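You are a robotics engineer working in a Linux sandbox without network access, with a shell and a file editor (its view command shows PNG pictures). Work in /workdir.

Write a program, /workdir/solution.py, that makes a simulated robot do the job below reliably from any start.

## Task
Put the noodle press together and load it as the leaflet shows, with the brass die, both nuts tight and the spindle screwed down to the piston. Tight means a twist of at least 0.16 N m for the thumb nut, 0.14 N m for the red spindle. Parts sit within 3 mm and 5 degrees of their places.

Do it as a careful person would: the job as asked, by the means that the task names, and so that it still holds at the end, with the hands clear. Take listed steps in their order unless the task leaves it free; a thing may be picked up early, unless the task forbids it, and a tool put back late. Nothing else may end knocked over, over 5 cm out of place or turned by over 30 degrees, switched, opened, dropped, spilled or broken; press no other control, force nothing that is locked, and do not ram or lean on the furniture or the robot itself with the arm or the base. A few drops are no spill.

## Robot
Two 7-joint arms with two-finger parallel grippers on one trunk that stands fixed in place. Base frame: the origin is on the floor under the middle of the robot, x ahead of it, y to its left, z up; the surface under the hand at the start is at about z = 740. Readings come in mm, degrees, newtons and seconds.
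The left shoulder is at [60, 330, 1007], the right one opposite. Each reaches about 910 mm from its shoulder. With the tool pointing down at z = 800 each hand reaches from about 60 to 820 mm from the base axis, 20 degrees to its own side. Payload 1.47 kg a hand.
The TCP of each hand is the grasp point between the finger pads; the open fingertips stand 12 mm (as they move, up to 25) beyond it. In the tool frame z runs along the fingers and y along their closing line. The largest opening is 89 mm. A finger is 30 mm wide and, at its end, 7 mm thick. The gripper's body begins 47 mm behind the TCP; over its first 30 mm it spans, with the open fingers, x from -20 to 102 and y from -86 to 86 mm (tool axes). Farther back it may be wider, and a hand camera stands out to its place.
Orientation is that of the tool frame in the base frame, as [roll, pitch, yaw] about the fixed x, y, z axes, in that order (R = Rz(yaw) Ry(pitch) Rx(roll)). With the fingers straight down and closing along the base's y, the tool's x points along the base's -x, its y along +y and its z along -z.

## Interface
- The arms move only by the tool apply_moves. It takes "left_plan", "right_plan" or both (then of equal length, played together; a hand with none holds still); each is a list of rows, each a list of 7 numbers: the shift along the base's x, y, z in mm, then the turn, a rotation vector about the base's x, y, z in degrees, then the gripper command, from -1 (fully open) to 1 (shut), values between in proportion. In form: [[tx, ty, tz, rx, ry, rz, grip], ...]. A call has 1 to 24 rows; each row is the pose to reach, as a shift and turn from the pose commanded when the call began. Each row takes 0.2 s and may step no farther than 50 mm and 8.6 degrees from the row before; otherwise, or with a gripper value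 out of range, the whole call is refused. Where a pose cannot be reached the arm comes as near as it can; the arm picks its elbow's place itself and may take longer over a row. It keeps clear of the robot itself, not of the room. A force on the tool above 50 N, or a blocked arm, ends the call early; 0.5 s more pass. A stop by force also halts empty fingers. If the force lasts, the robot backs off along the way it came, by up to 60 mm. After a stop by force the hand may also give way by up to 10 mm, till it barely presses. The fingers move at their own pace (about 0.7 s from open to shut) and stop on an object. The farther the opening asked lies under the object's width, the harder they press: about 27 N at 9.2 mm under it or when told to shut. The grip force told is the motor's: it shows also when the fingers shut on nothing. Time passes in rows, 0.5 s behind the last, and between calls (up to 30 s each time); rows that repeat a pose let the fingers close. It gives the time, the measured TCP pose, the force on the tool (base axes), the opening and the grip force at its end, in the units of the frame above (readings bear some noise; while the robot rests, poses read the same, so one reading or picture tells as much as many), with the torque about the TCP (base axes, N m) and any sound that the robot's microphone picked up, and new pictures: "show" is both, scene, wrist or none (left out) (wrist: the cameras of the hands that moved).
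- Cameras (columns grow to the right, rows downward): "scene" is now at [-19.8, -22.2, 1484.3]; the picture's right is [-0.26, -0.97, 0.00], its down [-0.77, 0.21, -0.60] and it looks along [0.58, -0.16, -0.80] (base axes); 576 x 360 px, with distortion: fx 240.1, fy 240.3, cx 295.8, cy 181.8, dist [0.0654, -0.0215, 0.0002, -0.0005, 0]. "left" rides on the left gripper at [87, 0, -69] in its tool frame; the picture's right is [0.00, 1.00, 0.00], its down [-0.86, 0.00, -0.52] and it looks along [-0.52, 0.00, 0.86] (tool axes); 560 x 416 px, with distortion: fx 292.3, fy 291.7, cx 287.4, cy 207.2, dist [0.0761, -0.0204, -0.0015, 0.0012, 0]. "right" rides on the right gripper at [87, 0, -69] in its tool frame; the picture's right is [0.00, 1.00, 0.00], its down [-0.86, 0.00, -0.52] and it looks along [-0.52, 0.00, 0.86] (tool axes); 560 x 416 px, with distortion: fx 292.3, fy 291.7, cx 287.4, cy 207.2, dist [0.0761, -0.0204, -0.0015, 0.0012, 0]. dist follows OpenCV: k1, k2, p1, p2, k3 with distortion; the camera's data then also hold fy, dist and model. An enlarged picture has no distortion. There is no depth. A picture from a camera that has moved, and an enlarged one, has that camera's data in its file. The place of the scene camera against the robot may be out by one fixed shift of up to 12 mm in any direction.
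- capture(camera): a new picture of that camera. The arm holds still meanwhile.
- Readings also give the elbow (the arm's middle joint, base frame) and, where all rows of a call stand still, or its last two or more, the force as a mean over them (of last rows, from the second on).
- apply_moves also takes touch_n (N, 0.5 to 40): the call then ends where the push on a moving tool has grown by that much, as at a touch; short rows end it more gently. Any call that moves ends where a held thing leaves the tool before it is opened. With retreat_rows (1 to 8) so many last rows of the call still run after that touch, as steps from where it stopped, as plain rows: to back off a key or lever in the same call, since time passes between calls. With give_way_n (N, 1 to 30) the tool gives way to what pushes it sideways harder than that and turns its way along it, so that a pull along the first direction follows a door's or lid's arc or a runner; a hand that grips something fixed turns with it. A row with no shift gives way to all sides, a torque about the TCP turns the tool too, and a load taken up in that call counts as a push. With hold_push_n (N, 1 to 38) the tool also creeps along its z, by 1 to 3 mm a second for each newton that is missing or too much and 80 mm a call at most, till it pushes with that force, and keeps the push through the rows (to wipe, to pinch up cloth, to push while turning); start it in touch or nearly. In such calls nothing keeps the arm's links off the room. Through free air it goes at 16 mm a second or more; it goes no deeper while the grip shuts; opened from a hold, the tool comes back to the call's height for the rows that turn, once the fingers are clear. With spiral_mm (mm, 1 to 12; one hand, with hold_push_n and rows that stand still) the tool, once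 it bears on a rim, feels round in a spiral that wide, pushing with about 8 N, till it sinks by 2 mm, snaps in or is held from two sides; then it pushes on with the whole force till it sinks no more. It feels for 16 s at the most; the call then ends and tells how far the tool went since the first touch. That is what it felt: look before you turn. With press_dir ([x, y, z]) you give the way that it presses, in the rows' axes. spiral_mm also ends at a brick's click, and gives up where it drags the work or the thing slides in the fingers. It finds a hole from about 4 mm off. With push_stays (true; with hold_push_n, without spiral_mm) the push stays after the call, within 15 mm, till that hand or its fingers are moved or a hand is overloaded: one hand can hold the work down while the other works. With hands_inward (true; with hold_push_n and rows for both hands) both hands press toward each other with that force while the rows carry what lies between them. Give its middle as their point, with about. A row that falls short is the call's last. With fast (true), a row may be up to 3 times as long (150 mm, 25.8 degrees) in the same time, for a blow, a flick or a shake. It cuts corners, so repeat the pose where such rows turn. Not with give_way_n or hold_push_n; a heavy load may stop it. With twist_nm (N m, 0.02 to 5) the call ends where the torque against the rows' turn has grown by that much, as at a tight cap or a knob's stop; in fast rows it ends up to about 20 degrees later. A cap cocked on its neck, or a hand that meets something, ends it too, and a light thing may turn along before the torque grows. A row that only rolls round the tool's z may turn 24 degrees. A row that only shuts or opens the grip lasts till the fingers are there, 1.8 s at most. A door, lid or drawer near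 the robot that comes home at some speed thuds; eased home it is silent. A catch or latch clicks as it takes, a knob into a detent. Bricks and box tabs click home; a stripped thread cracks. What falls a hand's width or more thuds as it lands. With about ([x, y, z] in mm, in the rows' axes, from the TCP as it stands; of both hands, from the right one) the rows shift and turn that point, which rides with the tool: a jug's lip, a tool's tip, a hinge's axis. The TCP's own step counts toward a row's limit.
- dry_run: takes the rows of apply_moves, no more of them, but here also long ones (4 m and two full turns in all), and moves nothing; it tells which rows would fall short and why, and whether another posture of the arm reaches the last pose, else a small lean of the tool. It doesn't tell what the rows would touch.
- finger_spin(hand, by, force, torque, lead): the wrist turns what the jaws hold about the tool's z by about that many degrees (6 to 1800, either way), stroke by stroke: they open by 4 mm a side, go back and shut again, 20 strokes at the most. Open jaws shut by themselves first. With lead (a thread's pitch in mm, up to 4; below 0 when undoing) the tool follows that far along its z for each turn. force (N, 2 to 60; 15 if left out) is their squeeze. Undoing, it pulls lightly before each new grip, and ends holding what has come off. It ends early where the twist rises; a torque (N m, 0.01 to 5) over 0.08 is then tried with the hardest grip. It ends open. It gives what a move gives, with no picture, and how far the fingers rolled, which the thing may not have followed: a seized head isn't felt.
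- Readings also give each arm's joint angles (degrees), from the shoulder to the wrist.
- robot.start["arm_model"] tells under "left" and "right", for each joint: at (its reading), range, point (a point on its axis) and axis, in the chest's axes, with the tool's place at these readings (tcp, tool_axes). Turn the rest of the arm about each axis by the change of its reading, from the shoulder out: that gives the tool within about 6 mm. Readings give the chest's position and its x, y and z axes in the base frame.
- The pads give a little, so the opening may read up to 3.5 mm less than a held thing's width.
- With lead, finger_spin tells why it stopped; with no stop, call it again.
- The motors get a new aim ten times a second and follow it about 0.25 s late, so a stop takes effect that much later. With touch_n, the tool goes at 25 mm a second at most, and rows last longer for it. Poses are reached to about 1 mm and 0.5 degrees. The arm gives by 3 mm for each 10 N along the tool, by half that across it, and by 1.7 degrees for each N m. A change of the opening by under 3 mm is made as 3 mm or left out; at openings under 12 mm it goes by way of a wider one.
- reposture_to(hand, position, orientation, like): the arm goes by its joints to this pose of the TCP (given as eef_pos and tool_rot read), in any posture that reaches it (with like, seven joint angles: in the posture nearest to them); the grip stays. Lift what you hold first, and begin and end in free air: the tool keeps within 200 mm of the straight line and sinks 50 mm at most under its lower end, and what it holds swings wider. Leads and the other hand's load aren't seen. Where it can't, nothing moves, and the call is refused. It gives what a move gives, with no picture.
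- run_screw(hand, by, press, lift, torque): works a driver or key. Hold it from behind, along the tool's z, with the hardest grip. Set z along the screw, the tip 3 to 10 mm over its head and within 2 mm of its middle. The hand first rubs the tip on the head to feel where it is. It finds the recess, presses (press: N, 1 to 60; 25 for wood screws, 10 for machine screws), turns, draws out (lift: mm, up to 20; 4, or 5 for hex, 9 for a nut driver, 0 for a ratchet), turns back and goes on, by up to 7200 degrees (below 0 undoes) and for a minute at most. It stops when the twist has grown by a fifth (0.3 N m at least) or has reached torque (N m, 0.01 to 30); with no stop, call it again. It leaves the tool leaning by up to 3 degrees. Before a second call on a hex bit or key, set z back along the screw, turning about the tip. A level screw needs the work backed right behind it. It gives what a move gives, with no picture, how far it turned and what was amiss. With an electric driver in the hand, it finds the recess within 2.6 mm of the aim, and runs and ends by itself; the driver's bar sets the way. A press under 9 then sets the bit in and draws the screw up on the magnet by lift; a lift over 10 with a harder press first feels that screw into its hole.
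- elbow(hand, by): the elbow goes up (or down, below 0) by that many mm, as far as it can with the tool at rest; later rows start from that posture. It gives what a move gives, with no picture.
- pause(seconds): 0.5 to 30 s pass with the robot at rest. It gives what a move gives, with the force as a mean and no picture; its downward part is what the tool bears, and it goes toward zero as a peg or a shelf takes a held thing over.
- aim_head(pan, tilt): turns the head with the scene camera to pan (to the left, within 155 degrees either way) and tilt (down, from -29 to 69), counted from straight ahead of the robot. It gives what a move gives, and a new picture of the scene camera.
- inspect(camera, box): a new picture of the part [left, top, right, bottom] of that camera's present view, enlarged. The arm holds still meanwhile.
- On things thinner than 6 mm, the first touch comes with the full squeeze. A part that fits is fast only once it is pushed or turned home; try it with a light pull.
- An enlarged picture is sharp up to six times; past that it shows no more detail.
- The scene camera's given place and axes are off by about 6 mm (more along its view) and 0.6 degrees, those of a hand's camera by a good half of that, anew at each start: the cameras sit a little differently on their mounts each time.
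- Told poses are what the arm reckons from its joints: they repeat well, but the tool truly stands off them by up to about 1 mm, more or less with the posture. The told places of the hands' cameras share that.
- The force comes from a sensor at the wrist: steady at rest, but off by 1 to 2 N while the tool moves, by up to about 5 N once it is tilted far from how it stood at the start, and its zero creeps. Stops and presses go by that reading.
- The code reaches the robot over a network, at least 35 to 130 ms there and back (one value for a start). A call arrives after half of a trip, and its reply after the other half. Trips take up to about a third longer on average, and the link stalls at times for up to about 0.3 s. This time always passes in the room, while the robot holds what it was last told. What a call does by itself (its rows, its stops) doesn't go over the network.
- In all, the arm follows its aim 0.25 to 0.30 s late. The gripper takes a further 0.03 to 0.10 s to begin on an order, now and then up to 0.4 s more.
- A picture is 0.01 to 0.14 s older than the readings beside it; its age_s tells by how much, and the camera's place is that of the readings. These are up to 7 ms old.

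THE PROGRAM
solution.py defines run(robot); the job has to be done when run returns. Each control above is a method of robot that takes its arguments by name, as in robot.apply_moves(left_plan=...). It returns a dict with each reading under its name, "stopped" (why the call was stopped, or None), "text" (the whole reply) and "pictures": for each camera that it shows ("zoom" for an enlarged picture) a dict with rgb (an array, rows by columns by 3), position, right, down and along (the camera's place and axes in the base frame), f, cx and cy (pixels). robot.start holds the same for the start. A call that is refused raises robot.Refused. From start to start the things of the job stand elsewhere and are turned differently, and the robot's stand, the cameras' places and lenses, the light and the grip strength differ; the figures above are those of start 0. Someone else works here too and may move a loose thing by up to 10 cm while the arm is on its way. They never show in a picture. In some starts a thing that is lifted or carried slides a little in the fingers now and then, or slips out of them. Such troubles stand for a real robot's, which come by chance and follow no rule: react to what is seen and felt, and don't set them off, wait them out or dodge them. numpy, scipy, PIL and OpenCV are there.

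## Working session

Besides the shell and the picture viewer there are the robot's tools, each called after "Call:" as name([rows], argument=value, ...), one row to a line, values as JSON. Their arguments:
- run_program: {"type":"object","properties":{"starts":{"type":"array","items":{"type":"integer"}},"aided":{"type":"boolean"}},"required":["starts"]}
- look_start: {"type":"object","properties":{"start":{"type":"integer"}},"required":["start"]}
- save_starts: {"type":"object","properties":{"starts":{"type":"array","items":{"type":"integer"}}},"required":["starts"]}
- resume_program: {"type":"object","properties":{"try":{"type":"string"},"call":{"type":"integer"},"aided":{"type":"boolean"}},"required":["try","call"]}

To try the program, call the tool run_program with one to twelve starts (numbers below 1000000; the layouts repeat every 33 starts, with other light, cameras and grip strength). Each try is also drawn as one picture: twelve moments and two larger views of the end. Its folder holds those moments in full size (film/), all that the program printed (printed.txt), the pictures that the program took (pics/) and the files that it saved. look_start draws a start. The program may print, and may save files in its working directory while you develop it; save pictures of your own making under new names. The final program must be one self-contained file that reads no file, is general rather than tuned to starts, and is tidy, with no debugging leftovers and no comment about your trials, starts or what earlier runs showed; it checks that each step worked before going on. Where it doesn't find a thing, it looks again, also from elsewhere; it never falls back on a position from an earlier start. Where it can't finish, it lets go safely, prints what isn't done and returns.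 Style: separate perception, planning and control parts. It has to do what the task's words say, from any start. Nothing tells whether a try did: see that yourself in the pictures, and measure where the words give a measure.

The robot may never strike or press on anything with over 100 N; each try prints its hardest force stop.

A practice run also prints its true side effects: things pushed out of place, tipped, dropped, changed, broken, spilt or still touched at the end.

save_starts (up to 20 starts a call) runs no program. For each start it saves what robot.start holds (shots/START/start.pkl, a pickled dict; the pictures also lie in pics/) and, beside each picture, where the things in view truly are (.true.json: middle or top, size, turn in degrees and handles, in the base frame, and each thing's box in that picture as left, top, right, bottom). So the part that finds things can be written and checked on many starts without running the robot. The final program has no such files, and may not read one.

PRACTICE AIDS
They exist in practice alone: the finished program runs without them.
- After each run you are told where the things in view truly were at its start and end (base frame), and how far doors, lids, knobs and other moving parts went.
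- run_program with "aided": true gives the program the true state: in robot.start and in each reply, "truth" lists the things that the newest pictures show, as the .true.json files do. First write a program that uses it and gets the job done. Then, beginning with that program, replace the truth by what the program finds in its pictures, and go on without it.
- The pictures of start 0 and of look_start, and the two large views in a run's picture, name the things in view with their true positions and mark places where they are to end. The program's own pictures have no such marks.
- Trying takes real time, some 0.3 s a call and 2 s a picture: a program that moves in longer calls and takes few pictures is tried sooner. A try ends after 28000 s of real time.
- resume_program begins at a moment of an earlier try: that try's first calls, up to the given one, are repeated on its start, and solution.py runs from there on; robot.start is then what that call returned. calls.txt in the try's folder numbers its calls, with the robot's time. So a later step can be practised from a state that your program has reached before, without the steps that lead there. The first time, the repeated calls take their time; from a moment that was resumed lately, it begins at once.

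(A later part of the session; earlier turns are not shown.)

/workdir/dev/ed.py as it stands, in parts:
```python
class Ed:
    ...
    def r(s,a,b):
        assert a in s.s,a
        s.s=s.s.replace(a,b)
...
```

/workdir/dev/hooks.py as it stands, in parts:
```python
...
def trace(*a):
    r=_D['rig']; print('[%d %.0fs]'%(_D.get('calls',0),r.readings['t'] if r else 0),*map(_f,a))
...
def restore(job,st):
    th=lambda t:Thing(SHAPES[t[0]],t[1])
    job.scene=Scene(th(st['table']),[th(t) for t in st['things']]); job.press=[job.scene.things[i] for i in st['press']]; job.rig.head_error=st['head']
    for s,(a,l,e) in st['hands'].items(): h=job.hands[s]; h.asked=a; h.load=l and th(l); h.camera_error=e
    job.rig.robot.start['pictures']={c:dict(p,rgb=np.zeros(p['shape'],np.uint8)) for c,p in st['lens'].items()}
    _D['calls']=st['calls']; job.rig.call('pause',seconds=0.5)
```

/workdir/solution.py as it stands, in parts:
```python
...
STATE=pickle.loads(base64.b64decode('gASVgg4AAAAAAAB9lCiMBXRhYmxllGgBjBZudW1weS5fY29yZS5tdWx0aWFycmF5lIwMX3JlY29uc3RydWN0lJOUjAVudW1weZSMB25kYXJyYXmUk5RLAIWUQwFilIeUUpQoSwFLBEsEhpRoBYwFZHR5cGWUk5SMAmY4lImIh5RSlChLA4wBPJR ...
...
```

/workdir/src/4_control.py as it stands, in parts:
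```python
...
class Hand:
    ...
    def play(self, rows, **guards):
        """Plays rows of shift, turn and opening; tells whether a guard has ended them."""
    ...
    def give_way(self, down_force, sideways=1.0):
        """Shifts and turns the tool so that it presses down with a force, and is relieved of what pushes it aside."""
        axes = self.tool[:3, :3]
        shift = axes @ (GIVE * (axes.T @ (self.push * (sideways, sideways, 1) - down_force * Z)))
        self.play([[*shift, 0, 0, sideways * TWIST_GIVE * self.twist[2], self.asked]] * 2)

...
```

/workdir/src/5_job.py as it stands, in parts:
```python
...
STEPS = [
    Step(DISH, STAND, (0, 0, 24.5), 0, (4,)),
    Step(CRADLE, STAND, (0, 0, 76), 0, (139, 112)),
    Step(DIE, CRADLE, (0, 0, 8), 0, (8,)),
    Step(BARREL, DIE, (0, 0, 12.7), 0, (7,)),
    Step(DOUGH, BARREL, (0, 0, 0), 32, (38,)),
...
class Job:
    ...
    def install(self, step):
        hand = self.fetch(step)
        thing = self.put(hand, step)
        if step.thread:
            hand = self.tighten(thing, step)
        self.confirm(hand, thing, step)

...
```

```bash
cd /workdir; cat src/3_planning.py; cat dev/hooks.py dev/x1.py dev/x3.py dev/mk.py
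```

```text
# ======================================================================================
# Planning
# ======================================================================================

SIDES = ("left", "right")
SHOULDERS = {"left": np.array([60.0, 330.0, 1007.0]), "right": np.array([60.0, -330.0, 1007.0])}
UPPER_ARM, UPPER_CRANK = math.hypot(52.5, 293.0), math.atan2(52.5, 293.0)
FOREARM, FOREARM_CRANK = math.hypot(77.5, 342.5), math.atan2(77.5, 342.5)
WRIST_BACK, WRIST_ASIDE = 247.0, 76.0
HOVER = 75.0


def other_side(side):
    return SIDES[1 - SIDES.index(side)]


class Postures:
    """The elbow-up postures of an arm for an array of tool poses."""

    def __init__(self, side, tools):
        self.side, axis = side, tools[..., :3, 2]
        flange = tools[..., :3, 3] - WRIST_BACK * axis - SHOULDERS[side]
        aside = unit(axis * dot(flange, axis)[..., None] - flange)
        for _ in range(5):
            wrist = flange + WRIST_ASIDE * aside
            self.reach = np.linalg.norm(wrist, axis=-1)
            span, along = np.clip(self.reach, 100, UPPER_ARM + FOREARM - 0.1)[..., None], unit(wrist)
            hinge = unit(np.cross(Z, along))
            ahead = (span ** 2 + UPPER_ARM ** 2 - FOREARM ** 2) / (2 * span)
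            elbow = ahead * along + np.sqrt(UPPER_ARM ** 2 - ahead ** 2) * np.cross(along, hinge)
            link = unit(wrist - elbow)
            forearm = math.cos(FOREARM_CRANK) * link + math.sin(FOREARM_CRANK) * np.cross(hinge, link)
            wrist_hinge = unit(np.cross(forearm, axis))
            aside = np.cross(wrist_hinge, axis)
        upper = np.arctan2(dot(elbow, np.cross(hinge, Z)), elbow[..., 2]) - UPPER_CRANK
        bend = np.arccos(np.clip(dot(unit(elbow), link), -1, 1)) + UPPER_CRANK + FOREARM_CRANK
        self.joints = np.degrees(np.stack([
            np.arctan2(along[..., 1], along[..., 0]), upper, 0 * upper, bend,
            np.arctan2(dot(np.cross(hinge, wrist_hinge), forearm), dot(hinge, wrist_hinge)),
            np.arccos(np.clip(dot(forearm, axis), -1, 1)),
            np.arctan2(-dot(tools[..., :3, 0], wrist_hinge), -dot(tools[..., :3, 0], aside))], -1))
        self.elbow, self.wrist, self.forearm = elbow + SHOULDERS[side], wrist + SHOULDERS[side], forearm

    @property
    def readings(self):
        """The joint angles as the robot counts them: the left arm mirrors the right."""
        return self.joints * ((-1, 1, -1, 1, -1, 1, -1) if self.side == "left" else 1)

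    def strain(self, slack=0.0):
        """A cost for coming near the arm's limits, infinite beyond them; slack widens them a little."""
        swivel, _, _, _, twist, bend, roll = np.moveaxis(self.joints, -1, 0)
        inward = swivel if self.side == "right" else -swivel
        loads = [(self.reach, 590, 638, 5), (-self.reach, -290, -200, 20), (np.abs(roll), 85, 135, 12), (inward, 50, 85, 5),
                 (np.abs(twist), 30, 115, 15), (-bend, -35, -14, 6), (bend, 120, 150, 10)]
        return sum(np.where(value > limit + slack * spare, np.inf, 2 * (np.maximum(value - easy, 0) / (limit - easy)) ** 2)
                   for value, easy, limit, spare in loads)

    def balls(self):
        """Centres and radii of balls that cover the arm from the elbow to the wrist."""
        centres = [self.elbow] + [self.wrist - self.forearm * back for back in range(0, 301, 50)]
        return np.stack(centres, -2), np.array([75.0, 70, 70, 60, 55, 55, 55, 60])


@functools.lru_cache(None)
def gripper_balls(opening):
    """Centres and radii of balls that cover the gripper, in the tool frame; the first ten are its fingertips."""
    half, tip, linkage = opening / 2, fingertip(opening), 32 + 36 * opening / FULL_OPENING
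    balls = [(x, side * (half + 3), tip - back, 3.2) for back in (3, 9, 16, 24, 32) for side in (-1, 1) for x in (-12.5, -6, 0, 6, 12.5)]
    for side in (-1, 1):
        balls += [(x, side * (half + 6.5), tip - back, 6.5) for x in (-4, 4) for back in (14, 22, 30)]
        balls += [(x, side * (half + 10), tip - back, 14) for x in (-4, 4) for back in (46, 60)]
        balls += [(0, side * linkage * share, -62, 22) for share in (0.3, 0.65, 1.0)]
        balls += [(0, side * 24, z, 30) for z in (-72, -95)] + [(0, side * 14, z, 40) for z in (-115, -145)]
    balls += [(-40, 0, -88, 20), (-40, 0, -108, 20), (87, 0, -69, 21)]
    balls += [(80 - 47 * share, 0, -80 - 40 * share, 11) for share in np.linspace(0, 1, 6)]
    balls += [(0, 0, z, 52) for z in (-190, -220, -250)]
    return np.array(balls)[:, :3], np.array(balls)[:, 3]


def gripper_at(tools, opening):
    centres, radii = gripper_balls(round(opening))
    return carry(tools, centres), radii


def arm_balls(side, tools, opening, load=None):
    """The balls of a hand, its arm and what it holds."""
    sets = [gripper_at(tools, opening), Postures(side, tools).balls()]
    if load is not None:
        sets.append((carry(tools, load.skin[::2]), np.zeros(len(load.skin[::2]))))
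    return np.concatenate([centres for centres, _ in sets], -2), np.concatenate([radii for _, radii in sets])


def gap_between(balls, others):
    """The least gap between two sets of balls; the first may be an array of sets."""
    spans = cdist(balls[0].reshape(-1, 3), others[0].reshape(-1, 3)) - np.resize(others[1], others[0].size // 3)
    return (spans.min(1).reshape(balls[0].shape[:-1]) - balls[1]).min(-1)


class Scene:
    """What is known of the room: the table with its walls, and the things on it."""

    ROOMY = 30.0

    def __init__(self, table, things):
        self.table, self.things = table, things

    def of(self, shape):
        return [thing for thing in self.things if thing.shape is shape]

    def gaps(self, centres, radii, skip=()):
        """The least gap between sets of balls and the table top, the walls and each thing, along the last axis."""
        radii = np.broadcast_to(radii, centres.shape[:-1])
        gaps = [(centres[..., 2] - radii).min(-1) - TABLE_Z, (self.table.distance(centres) - radii).min(-1) - 10.0]
        for thing in self.things:
            if thing not in skip:
                size = thing.shape.radius + self.ROOMY + (100.0 if thing.shape is LEAFLET else 0.0)
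                offsets = centres - thing.centre
                near = np.einsum("...i,...i", offsets, offsets) < (size + radii) ** 2
                if near.any():
                    gap = np.full(near.shape, self.ROOMY)
                    gap[near] = thing.distance(centres[near]) - radii[near]
                    gaps.append(gap.min(-1))
        return np.minimum(np.stack(gaps, -1), self.ROOMY)

    def hand_gap(self, side, tools, opening, load=None, other_arm=None):
        """The least gap to anything for each pose of a hand, its arm and what it holds."""
        balls = arm_balls(side, tools, opening, load)
        gap = self.gaps(*balls).min(-1)
        return gap if other_arm is None else np.minimum(gap, gap_between(balls, other_arm))

    def on_table(self, points, border=0.0):
        local = carry(inverse(self.table.frame), points)
        return bool((local[..., 0] > border - TABLE_DEPTH / 2).all() and (self.table.distance(points) > border).all())


def crowding(gaps):
    """A cost for narrow gaps, summed over the last axis."""
    return np.where(gaps < 1.0, np.inf, 2.0 * np.exp(-np.maximum(gaps, 0) / 4.0)).sum(-1)


# --- grips -----------------------------------------------------------------------------------

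# Where the pads can bear on a shape: a frame whose y is the closing line, the stretch of its z that they can
# touch, the width there, and a cost.
Pinch = collections.namedtuple("Pinch", "frame low high width cost")
PINCHES = {
    DISH: [Pinch(pose((0, 42.2, 32), rotation(X * -8)), -7, 6, 6.5, 0), Pinch(pose(), 0, 6, 54, 2)],
    CRADLE: [Pinch(pose((0, 28.8, 0)), 1, 15, 18.5, 0.3), Pinch(pose(), 1, 15, 76, 0)],
    DIE: [Pinch(pose(), 8, 19, 57, 0)],
    BARREL: [Pinch(pose(), 1, 69, 48, 0)],
    DOUGH: [Pinch(pose(), 41, 51, 39.4, 0), Pinch(pose(), 2, 14, 39.4, 3)],
    PISTON: [Pinch(pose(), 18, 33, 18, 0), Pinch(pose(), 2, 15, 41.6, 1)],
    BAR: [Pinch(pose((x, 0, 0)), 0, 14, 28, abs(x) / 20) for x in (0, -32, 32)] + [Pinch(pose((32, 0, 7), rotation(X * 90)), -14, 14, 14, 3)],
    NUT: [Pinch(pose(), 7.5, 16, 29.6, 0), Pinch(pose(), 0, 6.5, 18, 2)],
    SPINDLE: [Pinch(pose(), 49, 62, 42, 0), Pinch(pose(), 4, 42, 14, 0)],
}
PITCHES = sorted({*range(-180, 180, 15), -37, -22, -10, -5, 5, 10, 22, 37})
Grip = collections.namedtuple("Grip", "frame width cost family")


def roomy_opening(width):
    return min(width + 14.0, FULL_OPENING)


@functools.lru_cache(None)
def grips_of(shape):
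    """All ways to hold a shape, as tool poses in its frame; the members of a family differ only by a small shift."""
    grips = []
    for number, pinch in enumerate(PINCHES[shape]):
        heights = np.arange(pinch.low + 0.25, pinch.high, 0.5)
        line = carry(pinch.frame, heights[:, None] * Z)
        for pitch, flip in itertools.product(PITCHES, (0, 180)):
            attitude = pinch.frame @ pose(Z * heights.mean(), rotation(Y * pitch) @ rotation(X * 180) @ rotation(Z * flip))
            for aside, depth in itertools.product((0, -8, 8), np.arange(-18, 22.1, 2.0)):
                tool = attitude @ pose((aside, 0, depth - fingertip(pinch.width)))
                on_pad = carry(inverse(tool), line) - Z * fingertip(pinch.width)
                borne = 0.5 * ((np.abs(on_pad[:, 0]) < 13) & (on_pad[:, 2] < -1) & (on_pad[:, 2] > -34)).sum()
                if borne >= 4 and (aside == 0 or abs(wrap(2 * pitch)) > 20):
                    cost = pinch.cost + 16 / min(borne, 22) + 0.03 * abs(aside) + 0.01 * abs(depth - 8)
                    grips.append(Grip(tool, pinch.width, cost, (number, pitch, flip)))
    free = []
    for grip in grips:
        centres, radii = gripper_at(np.array([grip.frame, backed(grip.frame, 15), backed(grip.frame, 35)]), roomy_opening(grip.width))
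        closed, _ = gripper_at(grip.frame, grip.width)
        free.append((shape.distance(centres) - radii).min() > 1.0 and (shape.distance(closed) - radii).min() > -1.5)
    return [grip for grip, ok in zip(grips, free) if ok]


def symmetries(shape):
    return np.array([turn(Z * yaw) for yaw in range(0, 360, shape.period or 15)])


def rolled_like(frame, like):
    """A frame turned about its own z so that it differs least from another."""
    across = frame[:3, :3].T @ like[:3, :3]
    return frame @ turn(Z * math.degrees(math.atan2(across[1, 0] - across[0, 1], across[0, 0] + across[1, 1])))


def nearest_twin(shape, frame, like):
    """Of the frames in which a shape looks the same, the one that is turned least against another."""
    if not shape.period:
        return rolled_like(frame, like)
    yaw = bearing(frame[:3, :3].T @ rolled_like(frame, like)[:3, 0])
    return frame @ turn(Z * shape.period * round(yaw / shape.period))


class Holds:
    """The ways for each hand to hold a shape at a frame, coming along the tool's axis and rising straight up.

    The same holds serve to take a thing and, the other way round, to put it.
    """

    def __init__(self, scene, shape, frame, rise, skip=(), grips=None, upright=1.0, spin=0.0):
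        self.scene, self.shape, self.rise, self.skip, self.grips = scene, shape, rise, skip, grips or grips_of(shape)
        self.frames = frame @ symmetries(shape)
        tools = self.frames[None] @ np.array([grip.frame for grip in self.grips])[:, None]
        tips = np.array([gripper_balls(round(grip.width))[0][:10] for grip in self.grips])
        tilts = np.degrees(np.arccos(np.clip(-tools[..., 2, 2], -1, 1)))
        live = tilts < 80
        index = np.nonzero(live)[0]
        base = np.full(live.shape, np.inf)
        base[live] = crowding(scene.gaps(tips[index] @ np.swapaxes(tools[live][:, :3, :3], 1, 2) + tools[live][:, None, :3, 3], 3.2, skip))
        live = np.isfinite(base)
        self.tools, self.floor, self.costs, self._exact = tools, base, {}, {}
        for side in SIDES:
            there = Postures(side, tools[live])
            strain = np.max([there.strain(), Postures(side, shifted(tools[live], Z * rise)).strain(),
                             Postures(side, backed(tools[live], HOVER)).strain(0.5)], axis=0)
            self.costs[side] = np.full(live.shape, np.inf)
            self.costs[side][live] = (strain + upright * (tilts[live] / 25) ** 2 + (there.reach / 900) ** 2
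                                      + ((there.joints[:, 6] + spin) / 200) ** 2)

    def bounds(self, side):
        """For each grip and frame, a cost that the hold can't go under."""
        return self.costs[side] + self.floor

    def exact(self, side, number):
        """The costs of the holds with one grip, for each of the frames in which the shape looks the same."""
        if (side, number) not in self._exact:
            costs = self._exact[side, number] = self.costs[side][number].copy()
            live = np.isfinite(costs)
            if live.any():
                tools, width = self.tools[number, live], self.grips[number].width
                coming = np.stack([backed(tools, way) for way in np.linspace(0, HOVER, 5)], 1)
                rising = np.stack([shifted(tools, Z * way) for way in np.linspace(0, self.rise, 2 + int(self.rise / 20))], 1)
                arm = Postures(side, np.concatenate([coming[:, ::4], rising[:, -1:]], 1))
                costs[live] += crowding(self.scene.gaps(*arm.balls(), self.skip).min(1) / 2) + np.maximum(
                    crowding(self.scene.gaps(*gripper_at(coming, roomy_opening(width)), self.skip).min(1)),
                    crowding(self.scene.gaps(*gripper_at(rising, width), self.skip).min(1)))
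        return self._exact[side, number]

    def best(self, side, number):
        costs = self.exact(side, number)
        return costs.min(), self.frames[costs.argmin()]


Carry = collections.namedtuple("Carry", "cost side grip frames")


def best_carries(ends, sides=SIDES, count=1):
    """The cheapest ways to hold a shape with one grip at each of the given Holds, at most one per hand and family."""
    grips, queue = ends[0].grips, []
    for side in sides:
        bounds = sum(holds.bounds(side).min(1) for holds in ends) + [grip.cost for grip in grips]
        queue += [(bounds[number], side, number) for number in np.flatnonzero(np.isfinite(bounds))]
    found, tries = {}, collections.Counter()
    for bound, side, number in sorted(queue):
        if sum(way.cost <= bound for way in found.values()) >= count:
            break
        key = side, grips[number].family
        tries[key] += 1
        if tries[key] <= 6:
            costs, frames = zip(*[holds.best(side, number) for holds in ends])
            cost = grips[number].cost + sum(costs)
            if cost < (found[key].cost if key in found else np.inf):
                found[key] = Carry(cost, side, grips[number], frames)
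    return sorted(found.values(), key=lambda way: way.cost)[:count]


def free_spots(scene, shape, tilt, skip, count):
    """Frames in which a shape can be laid on the table, with room around it and within easy reach."""
    places = np.array(list(itertools.product(range(320, 720, 30), range(-400, 600, 30))), float)
    yaws = shape.yaws(tilt, 45)
    frames = np.array([shape.resting(tilt, yaw, place) for place in places for yaw in yaws])
    skin = carry(frames, shape.skin[::3])
    room = scene.gaps(skin, 35.0, skip)[:, 1:].min(1) + 35.0
    room[carry(inverse(scene.table.frame), skin)[..., 0].min(1) < 50 - TABLE_DEPTH / 2] = 0
    reach = np.max([np.linalg.norm(skin.mean(1) - SHOULDERS[side], axis=1) for side in SIDES], axis=0)
    merits, spots = np.where(room > 18, room - reach / 8, -np.inf), []
    while len(spots) < count and np.isfinite(merits.max()):
        best = merits.argmax()
        spots.append(frames[best])
        apart = np.linalg.norm(skin - skin[best], axis=-1).max(1)
        merits[apart < 110] = -np.inf
    return spots


Relay = collections.namedtuple("Relay", "cost take")


def plan_relay(scene, picks, puts):
    """How a thing is first taken to a spot on the table, from where a hand can put it."""
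    relays = []
    for spot in free_spots(scene, picks.shape, picks.shape.tilts[0], picks.skip, 5):
        there = Holds(scene, picks.shape, spot, picks.rise, picks.skip)
        for take, onward in zip(best_carries([picks, there]), best_carries([there, puts])):
            relays.append(Relay(take.cost + onward.cost, take))
    return min(relays, key=lambda relay: relay.cost, default=None)


Strokes = collections.namedtuple("Strokes", "cost side grip frame angle")


def plan_strokes(holds):
    """The hand, grip, first frame and angle of the strokes that turn a thing clockwise on its thread."""
    angles = np.arange(0, 181, 360 // len(holds.frames))

    def stroke_costs(costs):
        worst = np.maximum.accumulate(np.stack([np.roll(costs, count, -1) for count in range(len(angles))], -1), -1)
        return worst[..., 1:] + 400 / angles[1:]
    queue = [(bound + grip.cost, side, number) for side in SIDES
             for number, (grip, bound) in enumerate(zip(holds.grips, stroke_costs(holds.bounds(side)).min((1, 2)))) if grip.family[0] == 0]
    best = Strokes(np.inf, *[None] * 4)
    for bound, side, number in sorted(queue)[:80]:
        if bound < best.cost:
            costs = stroke_costs(holds.exact(side, number)) + holds.grips[number].cost
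            first, count = np.unravel_index(costs.argmin(), costs.shape)
            if costs.min() < best.cost:
                best = Strokes(costs.min(), side, holds.grips[number], holds.frames[first], angles[count + 1])
    if best.side is None:
        raise Trouble(f"no hand can turn the {holds.shape.name}")
    return best


def free_turn(scene, side, tool, centre, opening):
    """How far a hand can turn clockwise about an upright axis."""
    tools = np.array([turned_about(tool, centre, Z * -angle) for angle in range(10, 181, 10)])
    free = np.isfinite(Postures(side, tools).strain()) & (scene.hand_gap(side, tools, opening) > 2.0)
    return 10.0 * np.cumprod(free).sum()


Handover = collections.namedtuple("Handover", "cost take put second meeting")


def plan_handover(scene, picks, puts):
    """How one hand takes a thing and passes it to the other, which can put it; second is that one's pose on the thing."""
    pairs = [(take, put) for side in SIDES for take in best_carries([picks], [side], 14)
             for put in best_carries([puts], [other_side(side)], 6)]
    best = None
    for take, put in sorted(pairs, key=lambda pair: pair[0].cost + pair[1].cost):
        if best and take.cost + put.cost + 1.0 > best.cost:
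            break
        first, seconds = take.grip.frame, symmetries(picks.shape) @ put.grip.frame
        leaving = gripper_at(np.array([backed(first, way) for way in (0, 15, 35)]), roomy_opening(take.grip.width))
        coming = gripper_at(np.stack([backed(seconds, way) for way in (0, 15, 35, HOVER)], 1), roomy_opening(put.grip.width))
        gaps = np.minimum(gap_between(coming, gripper_at(first, take.grip.width)).min(1),
                          gap_between(gripper_at(seconds, put.grip.width), leaving))
        for number in np.argsort(-gaps)[:4]:
            if gaps[number] > 2.5:
                cost, meeting = plan_meeting(scene, picks.skip, take.side, first, seconds[number])
                cost += take.cost + put.cost + 2 * crowding(gaps[number:number + 1])
                if cost < (best.cost if best else np.inf):
                    best = Handover(cost, take, put, seconds[number], meeting)
    return best


@functools.lru_cache(None)
def meeting_poses(side):
    """Poses in front of the robot in which a hand may take something from the other."""
    inward = -1 if side == "left" else 1
    return np.array([tool_of(side, (x, y, z, inward * roll, pitch, spin))
                     for x, y, z in itertools.product((360, 440, 520), range(-210, 211, 70), (900, 980, 1060))
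                     for roll, pitch, spin in itertools.product((0, 25, 50, 75), (-25, 0, 25), range(-120, 121, 30))])


def plan_meeting(scene, skip, giver, first, second):
    """The cost and the thing's frame where two hands with these poses on it can meet."""
    frames = meeting_poses(other_side(giver)) @ inverse(second)
    holders = ((giver, first), (other_side(giver), second))
    costs = (frames[:, 2, 3] - 900) / 100
    for side, grip in holders:
        live = np.isfinite(costs)
        costs[live] += np.maximum(*[Postures(side, backed(frames[live] @ grip, way)).strain() for way in (0, HOVER)])
    for number in np.argsort(costs)[:min(150, np.isfinite(costs).sum())]:
        tools = [np.array([backed(frames[number] @ grip, way) for way in (0, HOVER)]) for _, grip in holders]
        arms = [arm_balls(side, each, 60) for (side, _), each in zip(holders, tools)]
        if (min(scene.gaps(*arm, skip).min() for arm in arms) >= scene.ROOMY
                and gap_between(*[Postures(side, each).balls() for (side, _), each in zip(holders, tools)]).min() > 40):
            return costs[number], frames[number]
    return np.inf, None


def viewpoints(scene, side, target, distances):
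    """Free tool poses from which a hand's camera looks at a point, and their costs."""
    tools, costs = [], []
    for distance, slant, azimuth, roll in itertools.product(distances, (15, 32, 50), range(0, 360, 30), range(0, 360, 30)):
        axes = rotation(Z * azimuth) @ rotation(Y * (180 - slant)) @ rotation(Z * roll)
        tools.append(pose(target - distance * axes[:, 2], axes) @ inverse(CAMERA_AT))
        costs.append(2 * math.log(distance / distances[0]) + (angle_between(tools[-1][:3, 2], -Z) / 35) ** 2)
    tools = np.array(tools)
    costs = costs + Postures(side, tools).strain()
    live = np.flatnonzero(costs < 6)
    live = live[(scene.hand_gap(side, shifted(tools[live], Z * -25), FULL_OPENING) >= scene.ROOMY) & (tools[live, 2, 3] > TABLE_Z + 130)]
    return tools[live], costs[live]


def varied(tools, costs, count):
    """Some cheap poses that are turned far against each other."""
    chosen = [costs.argmin()]
    while len(chosen) < count:
        apart = 3 - np.einsum("aij,bij->ab", tools[:, :3, :3], tools[chosen, :3, :3])
        chosen.append((4 * np.sqrt(np.maximum(apart.min(1), 0)) - costs).argmax())
    return tools[chosen]


# --- routes ----------------------------------------------------------------------------------

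def stance_of(side, tool):
    """A tool pose as place, tilt and spin, counted from the arm's own direction; mixing stances never overwinds the wrist."""
    local = rotation(Z * -bearing(tool[:3, 3] - SHOULDERS[side])) @ tool[:3, :3]
    tilt = swing(-Z, local[:, 2])
    return np.concatenate([tool[:3, 3], tilt[:2], [bearing(rotation(-tilt) @ local[:, 0])]])


def tool_of(side, stance):
    place, tilt, spin = np.array(stance[:3], float), np.append(stance[3:5], 0), stance[5]
    return pose(place, rotation(Z * bearing(place - SHOULDERS[side])) @ rotation(tilt) @ rotation(Z * spin) @ rotation(X * 180))


def poses_along(side, route, step, turn_step, eased=False):
    """Tool poses along a route of stances, without its start; eased ones lie closer together at each corner."""
    tools = []
    for start, end in zip(route, route[1:]):
        axes = np.array([tool_of(side, stance)[:3, :3] for stance in np.linspace(start, end, 7)])
        turning = 6 * np.linalg.norm(rotation_vector(axes[1:] @ np.swapaxes(axes[:-1], 1, 2)), axis=1).max()
        count = math.ceil(max(length(end[:3] - start[:3]) / step, turning / turn_step) - 0.01)
        speeds = np.ones(count + 2 * eased * (count > 0))
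        if eased:
            speeds = np.minimum(np.minimum(speeds.cumsum(), speeds.cumsum()[::-1]) / 2.5, 1.0)
        tools += [tool_of(side, start + (end - start) * share) for share in speeds.cumsum() / max(speeds.sum(), 1e-9)]
    return np.array(tools or [tool_of(side, route[-1])])


def plan_route(scene, side, start, end, opening, load=None, other_arm=None):
    """Stances through which a hand goes from one tool pose to another in free air, as low and direct as it can."""
    first, last = stance_of(side, start), stance_of(side, end)
    at_ends = scene.hand_gap(side, np.array([start, end]), opening, load, other_arm)
    lowest = TABLE_Z + (115.0 if load is None else 82.0 + max(load.skin[:, 2].max(), 25.0))
    routes = [[first, last]] if length(first[:3] - last[:3]) < 60 or min(first[2], last[2]) > lowest else []
    middle = (first + last) / 2
    inward = np.append(unit((SHOULDERS[side] - middle[:3]) * (1, 1, 0)), (0, 0, 0))
    for height in np.arange(max(lowest, min(first[2], last[2])), 1200, 30):
        a, b, via = (np.concatenate([stance[:2], [max(stance[2], height)], stance[3:]]) for stance in (first, last, middle))
        routes.append([first, a, b, last])
        for way in (110, 220):
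            routes += [[first, a, via + way * inward, b, last], [first, a, a + way * inward, b + way * inward, b, last]]

    def effort(route):
        steps = np.diff(np.array(route)[:, :3], axis=0)
        return np.linalg.norm(steps, axis=1).sum() + np.abs(steps[:, 2]).sum() / 2
    routes.sort(key=effort)
    for margin, route in itertools.product((22.0, 9.0), routes):
        tools = poses_along(side, route, 14, 6)
        ways = [np.linalg.norm(tools[:, :3, 3] - stance[:3], axis=1) for stance in (first, last)]
        if np.isfinite(Postures(side, tools[ways[0] > 40]).strain(1.0)).all():
            needed = np.minimum(margin, np.minimum(*[gap - 1.5 + 0.1 * way for gap, way in zip(at_ends, ways)]))
            if (scene.hand_gap(side, tools, opening, load, other_arm) > needed).all():
                return route
    raise Trouble(f"there is no free way for the {side} hand")


# ---- development hooks ----
import os,time,pickle,base64,traceback,zlib
np.set_printoptions(precision=2,suppress=True,linewidth=200)
_D={'n':0,'rig':None}
def _f(a):
    if isinstance(a,(float,np.floating)): return '%.2f'%a
    return str(a).replace('np.float64','').replace('array','')
def trace(*a):
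    r=_D['rig']; print('[%d %.0fs]'%(_D.get('calls',0),r.readings['t'] if r else 0),*map(_f,a))
def show(view,things,tag,hidden_by=None):
    im=((view.rgb/255.)**.8*255).astype(np.uint8)[...,::-1].copy()
    for t in things:
        h=hidden_by
        if h is not None and getattr(h,'__name__','')=='before': h=h(t)
        s=EdgeSearch(view,t.shape,inverse(view.camera)@t.frame,1,h)
        if len(s.points):
            for p in s.start: cv2.circle(im,tuple(np.round(p*16).astype(int)),10,(0,255,0),-1,cv2.LINE_AA,4)
    if _D.get('job') and _D['job'].scene:
        j=_D['job']; pickle.dump(dict(state(j),png=cv2.imencode('.png',view.rgb)[1],cam=(view.camera,view.f,*view.centre),shown=[(t.shape.name,t.frame) for t in things],tools={s:(h.tool,h.opening) for s,h in j.hands.items()}),open('v%03d_%s.pkl'%(_D['n']+1,tag),'wb'))
    _D['n']+=1; cv2.putText(im,'%d %s c%d'%(_D['n'],tag,_D.get('calls',0)),(4,14),0,.5,(0,255,255)); cv2.imwrite('v%03d_%s.jpg'%(_D['n'],tag),im)
_call=Rig.call
def _logged(self,name,**k):
    _D['rig']=self; r=_call(self,name,**k); _D['calls']=_D.get('calls',0)+1
    if r.get('stopped') and 'was asked' not in r['stopped']: trace('STOP',name,r['stopped'])
    if _D.get('joints',1) and name in('apply_moves','reposture_to','elbow'):
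        for s,h in self.hands.items():
            if s+'_plan' in k or k.get('hand')==s:
                P=Postures(s,h.tool); dv=h.joints-P.readings
                if np.abs(dv).max()>_D.get('joints',30): trace('   J',s[0],np.round(stance_of(s,h.tool)),'q',np.round(h.joints),'nat',np.round(P.readings),'elbow',np.round(h._reading('elbow')),np.round(P.elbow))
    for t in r.get('truth',[]) or []: _D.setdefault('truth',{})[t['name']+(str(round(t['centre'][1]/40)) if 'nut' in t['name'] else '')]=t
    return r
Rig.call=_logged
SHAPES={s.name:s for s in ON_TABLE+[LEAFLET,TABLE]}
def state(job):
    th=lambda t:(t.shape.name,t.frame)
    st=dict(table=th(job.scene.table),things=[th(t) for t in job.scene.things],press=[job.scene.things.index(t) for t in job.press],head=job.rig.head_error,
        hands={s:(h.asked,h.load and th(h.load),h.camera_error) for s,h in job.hands.items()},calls=_D.get('calls',0),
        lens={c:dict(f=p['f'],cx=p['cx'],cy=p['cy'],shape=np.shape(p['rgb'])) for c,p in job.rig.robot.start['pictures'].items()})
    return st
def dump(job,tag):
    pickle.dump(state(job),open('state_c%d.pkl'%_D.get('calls',0),'wb')); trace('== step',tag)
_init=Job.__init__
def _init2(self,robot): _init(self,robot); _D['job']=self
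Job.__init__=_init2
def restore(job,st):
    th=lambda t:Thing(SHAPES[t[0]],t[1])
    job.scene=Scene(th(st['table']),[th(t) for t in st['things']]); job.press=[job.scene.things[i] for i in st['press']]; job.rig.head_error=st['head']
    for s,(a,l,e) in st['hands'].items(): h=job.hands[s]; h.asked=a; h.load=l and th(l); h.camera_error=e
    job.rig.robot.start['pictures']={c:dict(p,rgb=np.zeros(p['shape'],np.uint8)) for c,p in st['lens'].items()}
    _D['calls']=st['calls']; job.rig.call('pause',seconds=0.5)
def run(robot):
    job=Job(robot)
    try:
        job.survey()
        trace('missing',[s.name for s in (collections.Counter(ON_TABLE)-collections.Counter(t.shape for t in job.scene.things))])
        job.complete()
    except Trouble as t: trace('GAVE UP',t)
    except Exception: traceback.print_exc()
def run(robot):
    job=Job(robot); restore(job,STATE)
    try: job.complete()
    except Trouble as t: trace('GAVE UP',t)
    except Exception: traceback.print_exc()
import sys,glob,base64
s=''.join(open(f).read() for f in sorted(glob.glob('/workdir/src/[0-9]_*.py')))+open('/workdir/dev/hooks.py').read()
if len(sys.argv)>2: s+='\nSTATE=pickle.loads(base64.b64decode(%r))\n'%base64.b64encode(open(sys.argv[2],'rb').read()).decode()
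s+=open(sys.argv[1]).read()
compile(s,'solution.py','exec'); open('/workdir/solution.py','w').write(s)
```

```bash
cd /workdir; cat dev/ed.py; python3 - <<'E'
import sys; sys.path.insert(0,'dev')
from ed import Ed
with Ed('src/4_control.py') as e:
    e.r('"was asked" in stop','"asked" in stop')
    e.r('''        self.play([[0, 0, 2.5, 0, 0, 0, 0]] * 2); trace("   pull", self.push); self.give_way(4.0); self.give_way(4.0)
''','')
    e.r('''            self.give_way(4.0)
        self.give_way(0.0)

    def stroke''','''            self.give_way(4.0)
        self.give_way(0.0)
        self.play([[0, 0, 2.5, 0, 0, 0, 0]] * 2); trace("   pull", self.push); self.play([[0, 0, -2.5, 0, 0, 0, 0]] * 2); self.give_way(0.0)

    def stroke''')
with Ed('dev/hooks.py') as e:
    e.r("'was asked' not in","'asked' not in")
E
python3 dev/mk.py dev/x3.py runs/019_start2/state_7.pkl; grep -n "asked" runs/021_start2/calls.txt | head -3; sed -n 205,215p runs/019_start2/calls.txt | cut -c1-150
```

```text
class Ed:
    def __init__(s,p): s.p='/workdir/'+p; s.s=open(s.p).read()
    def __enter__(s): return s
    def __exit__(s,t,*a):
        if t is None: open(s.p,'w').write(s.s)
    def r(s,a,b):
        assert a in s.s,a
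        s.s=s.s.replace(a,b)
    def span(s,a,b,new):
        i=s.s.index(a); j=s.s.index(b,i) if b else len(s.s); s.s=s.s[:i]+new+s.s[j:]
205 394.2 s apply_moves
206 394.3 s inspect
207 395.3 s apply_moves
208 398.5 s apply_moves
209 399.4 s apply_moves
210 400.9 s apply_moves
211 402.2 s apply_moves
```

Call:
resume_program(try="019_start2", call=211)

```text
start 2: the program ran to its end; ended at 761 s after 177 calls; force stops 0; side effects: press nut on the floor; picture: runs/022_start2/film.png
truly, at the start (base frame, mm): noodle press stand middle [438.0, 118.0, 847.0], turned -88.0 degrees; noodle dish middle [374.0, 312.0, 759.0], turned 36.0 degrees; wooden cradle middle [554.0, 432.0, 748.0], turned 163.0 degrees; brass die middle [339.0, 453.0, 750.0], turned 48.0 degrees; steel barrel middle [610.0, -70.0, 775.0], turned 127.0 degrees; rice dough middle [372.0, -166.0, 769.0], turned -141.0 degrees; piston middle [565.0, 114.0, 757.0], turned 43.0 degrees; cross bar middle [496.0, -150.0, 749.0], turned -85.0 degrees; thumb nut middle [331.0, 42.0, 748.0], turned 12.0 degrees; thumb nut middle [759.0, -64.0, 748.0], turned 71.0 degrees; red spindle middle [650.0, -250.0, 756.0], turned 62.0 degrees; dough board middle [387.0, -114.0, 742.0], turned -74.0 degrees; spindle rest middle [601.0, -165.0, 755.0], turned -86.0 degrees
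truly, at the end (base frame, mm): noodle press stand middle [437.0, 118.0, 847.0], turned -88.0 degrees; noodle dish middle [437.0, 119.0, 783.0], turned -10.0 degrees; wooden cradle middle [438.0, 118.0, 824.0], turned 92.0 degrees; brass die middle [438.0, 119.0, 834.0], turned -23.0 degrees; steel barrel middle [438.0, 118.0, 873.0], turned 144.0 degrees; piston middle [438.0, 118.0, 907.0], turned 46.0 degrees; cross bar middle [437.0, 118.0, 936.0], turned -88.0 degrees; thumb nut middle [-807.0, 557.0, 15.0], turned -178.0 degrees; thumb nut middle [435.0, 198.0, 950.0], turned 76.0 degrees; red spindle middle [650.0, -250.0, 756.0], turned 62.0 degrees
42] [0.21 0.25 0.06] 0.89
[233 462s] load [-0.29 -0.06 -0.5 ] [-0.04  0.39 -0.01] 0.86
[234 462s] press [-1.53 -1.81 -0.3 ] -0.48 0.50
[238 470s] lower left -0.89
[240 473s]    first turn 40 981.10 [-0.39  0.    3.  ] 0.03
[242 476s]    first turn 40 981.40 [-3.35 -4.1   4.1 ] 0.09
[244 478s]    first turn 40 981.10 [-2.62 -4.13  4.3 ] 0.12
[246 481s]    first turn 40 981.10 [-1.47  0.22  3.5 ] 0.11
[249 484s]    pull [-2.47 -1.78 -3.4 ]
[253 489s] strokes left (0, 0, 0) 180 5.40 travel 7.61
[254 493s]    J r [ 430. -300. 1230.   -0.   -0.    0.] q [ 47. -15. -32.  86.  -9. 107.   8.] nat [  5. -12.  -0.  86.  -0. 107.  -0.] elbow [  57. -374. 1301.] [  50. -331. 1304.]
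[257 498s] press [ 1.73  0.48 -0.69] 0.36 0.51
[258 498s] on thread [-0.73 -0.25  0.14] 0.86
[263 507s] closed thumb nut 29.50 27.4 push [-1.   0.3  0.2]
[266 514s]    stroke 180 z 979.60 [-0.5  0.6 -0.1] twist 0.02
[274 532s]    stroke 180 z 979.00 [2.5 0.6 1.8] twist 0.03
[282 549s]    stroke 180 z 978.00 [-1.3  2.9  3.4] twist 0.03
[290 567s]    stroke 180 z 977.50 [-0.2  0.5  0.1] twist -0.03
[298 585s]    stroke 180 z 976.50 [0.1 0.2 0. ] twist -0.02
[306 603s]    stroke 180 z 975.60 [-0.9  0.7  2.8] twist 0.02
[314 620s]    stroke 180 z 975.30 [-0.2  0.4  0.3] twist -0.02
[322 638s]    stroke 180 z 973.70 [-3.3  0.9  1. ] twist 0.04
[330 656s]    stroke 180 z 973.50 [-0.7  0.6  0.1] twist -0.03
[338 674s]    stroke 180 z 972.30 [-0.1 -2.2 -0.4] twist 0.04
[346 691s]    stroke 180 z 971.60 [1.4 3.5 0.2] twist 0.02
[354 707s]    stroke 94 z 971.90 [-0.14 -0.68 -0.  ] twist -0.06
[355 708s]    creep 96 [-0.65 -0.67 -0.  ] twist 0.25
[356 709s]    creep 98 [-0.87 -0.46 -0.  ] twist 0.27
[357 710s]    creep 100 [-1.29 -0.65 -0.  ] twist 0.37
the thumb nut is tight at 0.37 N m
[361 714s] press [ 0.21  0.5  -0.66] -0.14 0.53
[362 714s] placed thumb nut [-0.18  1.28  0.43] 0.11 0.86
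[362 714s] == step 8
[370 720s] plans thumb nut [('Handover', (20.7), 'left', (0, -180, 180))]
[372 755s] look thumb nut []
[373 755s] look thumb nut []
[373 755s] TROUBLE the thumb nut is no longer where it was
[373 755s] == step 8
[381 760s] plans thumb nut []
[381 760s] TROUBLE no hand can bring the thumb nut to its place
[381 760s] == step 8
[381 760s] plans thumb nut []
[381 760s] TROUBLE no hand can bring the thumb nut to its place
[381 760s] == step 8
[381 760s] plans thumb nut []
[381 760s] TROUBLE no hand can bring the thumb nut to its place
[381 760s] GAVE UP no hand can bring the thumb nut to its place
```

```bash
cd /workdir; head -32 runs/022_start2/printed.txt | cut -c1-200; ls runs/022_start2/ | head -50
```

```text
[205 404s] == step 7
[205 404s] plans thumb nut [('Carry', (3.5), 'left', (0, 0, 0))]
[207 407s] look thumb nut []
[208 407s] look thumb nut [(([34.  , 18.55, -0.  ]), 0.38, 1.32, 0.51, 0.0)]
[208 407s] TROUBLE the thumb nut lies differently than seen before
[208 407s] == step 7
[208 407s] plans thumb nut [('Carry', (8.0), 'left', (0, -15, 180))]
[210 414s] look thumb nut [(([-5.83,  1.24,  0.06]), 0.46, 1.27, 0.5, 0.0)]
[215 421s] closed thumb nut 29.20 27.8 push [-1.1  0.   2.7]
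[217 423s] load [ 2.77 -0.29  1.37] [ 0.01 35.33 -0.01] 0.55
[219 433s] STOP apply_moves stopped in row 13 (left hand): the held thing left the tool; the commanded pose is now the measured one
[219 433s] TROUBLE the thumb nut slipped in the left hand
[220 434s] lost thumb nut at [424.94 184.75 994.88]
[220 434s] == step 7
[220 434s] plans thumb nut [('Carry', (5.8), 'right', (0, -15, 0))]
[223 442s] look thumb nut [(([-0.21, -0.66, -0.24]), 0.85, 2.05, 0.39, 0.0)]
[228 450s] closed thumb nut 29.90 28.2 push [-0.   0.1 -0.1]
[230 452s] load [-0.13  0.73  0.42] [0.21 0.25 0.06] 0.89
[233 462s] load [-0.29 -0.06 -0.5 ] [-0.04  0.39 -0.01] 0.86
[234 462s] press [-1.53 -1.81 -0.3 ] -0.48 0.50
[238 470s] lower left -0.89
[240 473s]    first turn 40 981.10 [-0.39  0.    3.  ] 0.03
[242 476s]    first turn 40 981.40 [-3.35 -4.1   4.1 ] 0.09
[244 478s]    first turn 40 981.10 [-2.62 -4.13  4.3 ] 0.12
[246 481s]    first turn 40 981.10 [-1.47  0.22  3.5 ] 0.11
[249 484s]    pull [-2.47 -1.78 -3.4 ]
[253 489s] strokes left (0, 0, 0) 180 5.40 travel 7.61
[254 493s]    J r [ 430. -300. 1230.   -0.   -0.    0.] q [ 47. -15. -32.  86.  -9. 107.   8.] nat [  5. -12.  -0.  86.  -0. 107.  -0.] elbow [  57. -374. 1301.] [  50. -331. 1304.]
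[257 498s] press [ 1.73  0.48 -0.69] 0.36 0.51
[258 498s] on thread [-0.73 -0.25  0.14] 0.86
[263 507s] closed thumb nut 29.50 27.4 push [-1.   0.3  0.2]
[266 514s]    stroke 180 z 979.60 [-0.5  0.6 -0.1] twist 0.02
calls.txt
film
film.png
pics
printed.txt
solution.py
state_c205.pkl
state_c208.pkl
state_c220.pkl
state_c362.pkl
state_c373.pkl
state_c381.pkl
v001_look.jpg
v001_look.pkl
v002_look.jpg
v002_look.pkl
v003_look.jpg
v003_look.pkl
v004_load.jpg
v004_load.pkl
v005_look.jpg
v005_look.pkl
v006_load.jpg
v006_load.pkl
v007_load.jpg
v007_load.pkl
v008_press.jpg
v008_press.pkl
v009_press.jpg
v009_press.pkl
v010_thread.jpg
v010_thread.pkl
v011_press.jpg
v011_press.pkl
v012_placed.jpg
v012_placed.pkl
v013_head.jpg
v013_head.pkl
v014_look.jpg
v014_look.pkl
v015_look.jpg
v015_look.pkl
v016_head.jpg
v016_head.pkl
```

```bash
cd /workdir; cat dev/sheet.py; python3 dev/sheet.py 022_start2 1 4; sed -n 205,216p runs/022_start2/calls.txt;  sed -n 205,216p runs/021_start2/calls.txt
```

```text
import sys,glob,cv2
sys.path.insert(0,'/workdir/dev'); from rect import tile
d=glob.glob('/workdir/runs/%s*'%sys.argv[1])[0]; fs=sorted(glob.glob(d+'/v*.jpg'))
sel=sys.argv[2:]
if sel and sel[0].isdigit(): fs=[f for f in fs if int(sel[0])<=int(f.split('/v')[-1][:3])<=int(sel[1])]
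elif sel: fs=[f for f in fs if any(k in f.split('/')[-1] for k in sel)]
ims=[cv2.imread(f) for f in fs]; n=len(ims); cols=2 if n<=4 else 3 if n<=9 else 4 if n<=16 else 5
w=min(560,1700//cols); ims=[cv2.resize(i,(w,int(i.shape[0]*w/i.shape[1])),interpolation=cv2.INTER_AREA) for i in ims]
cv2.imwrite('/tmp/a.png',tile(ims,cols)); print(n)
4
205 394.2 s apply_moves
206 394.3 s inspect
207 395.3 s apply_moves
208 398.5 s apply_moves
209 399.4 s apply_moves
210 400.9 s apply_moves
211 403.2 s apply_moves
212 404.4 s pause
213 407.2 s apply_moves
214 407.4 s inspect
215 407.6 s inspect
216 413.7 s apply_moves
205 394.2 s apply_moves
206 394.3 s inspect
207 395.3 s apply_moves
208 398.5 s apply_moves
209 399.4 s apply_moves
210 400.9 s apply_moves
211 403.2 s apply_moves
212 404.4 s pause
213 407.2 s apply_moves
214 407.3 s inspect
215 408.3 s apply_moves
216 411.4 s apply_moves
```

View /tmp/a.png

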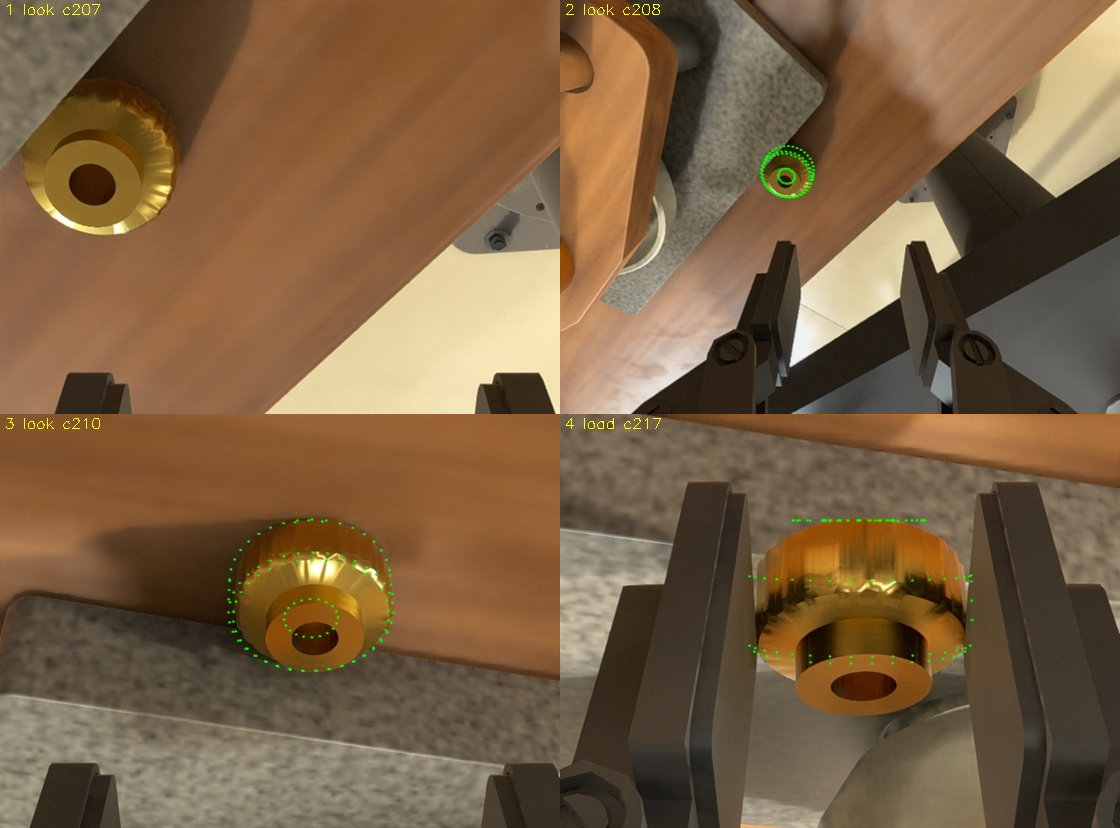

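```bash
cd /workdir; cat > dev/x4.py <<'E'
def run(robot):
    job=Job(robot); restore(job,STATE)
    try: job.install(STEPS[9])
    except Trouble as t: trace('GAVE UP',t)
    except Exception: traceback.print_exc()
E
python3 dev/mk.py dev/x4.py runs/022_start2/state_c362.pkl; sed -n 364,372p runs/022_start2/calls.txt
```

```text
364 710.1 s apply_moves
365 711.2 s apply_moves
366 712.4 s apply_moves
367 714.3 s apply_moves
368 714.5 s inspect
369 715.8 s inspect
370 718.6 s apply_moves
371 719.7 s aim_head
372 719.8 s inspect
```

Call:
resume_program(try="022_start2", call=369)

```text
start 2: the program ran to its end; ended at 709 s after 6 calls; force stops 0; side effects: none; picture: runs/023_start2/film.png
truly, at the start (base frame, mm): noodle press stand middle [438.0, 118.0, 847.0], turned -88.0 degrees; noodle dish middle [374.0, 312.0, 759.0], turned 36.0 degrees; wooden cradle middle [554.0, 432.0, 748.0], turned 163.0 degrees; brass die middle [339.0, 453.0, 750.0], turned 48.0 degrees; steel barrel middle [610.0, -70.0, 775.0], turned 127.0 degrees; rice dough middle [372.0, -166.0, 769.0], turned -141.0 degrees; piston middle [565.0, 114.0, 757.0], turned 43.0 degrees; cross bar middle [496.0, -150.0, 749.0], turned -85.0 degrees; thumb nut middle [331.0, 42.0, 748.0], turned 12.0 degrees; thumb nut middle [759.0, -64.0, 748.0], turned 71.0 degrees; red spindle middle [650.0, -250.0, 756.0], turned 62.0 degrees; dough board middle [387.0, -114.0, 742.0], turned -74.0 degrees; spindle rest middle [601.0, -165.0, 755.0], turned -86.0 degrees
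truly, at the end (base frame, mm): noodle press stand middle [433.0, 126.0, 847.0], turned -89.0 degrees; noodle dish middle [433.0, 127.0, 783.0], turned -10.0 degrees; wooden cradle middle [432.0, 126.0, 824.0], turned 91.0 degrees; brass die middle [431.0, 126.0, 834.0], turned -23.0 degrees; steel barrel middle [430.0, 126.0, 872.0], turned 138.0 degrees; piston middle [431.0, 125.0, 907.0], turned 40.0 degrees; cross bar middle [432.0, 125.0, 936.0], turned -89.0 degrees; thumb nut middle [359.0, 63.0, 748.0], turned -145.0 degrees; thumb nut middle [432.0, 206.0, 958.0], turned -148.0 degrees; red spindle middle [650.0, -250.0, 756.0], turned 62.0 degrees; spindle rest middle [601.0, -165.0, 755.0], turned -86.0 degrees; dough board middle [387.0, -114.0, 742.0], turned -74.0 degrees
[363 696s] plans spindle [('Carry', (12.1), 'right', (0, 60, 180))]
[364 700s]    J l [ 446.  261. 1100.    6.   -4. -116.] q [-134. -100.   18.  106.   80.  155.  176.] nat [  14.  -20.    0.  116.   -6.   80. -111.] elbow [ 280.  129. 1004.] [  12.  342. 1301.]
[365 701s]    J l [ 446.  261. 1100.    6.   -4. -116.] q [-134. -100.   18.  106.   80.  155.  176.] nat [  14.  -20.    0.  116.   -6.   80. -111.] elbow [ 280.  129. 1004.] [  12.  342. 1301.]
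[368 709s] look spindle [(([-11.06,  -6.99,   1.63]), 0.41, 1.06, 0.3, 70.5)]
[368 709s] GAVE UP the spindle lies differently than seen before
```

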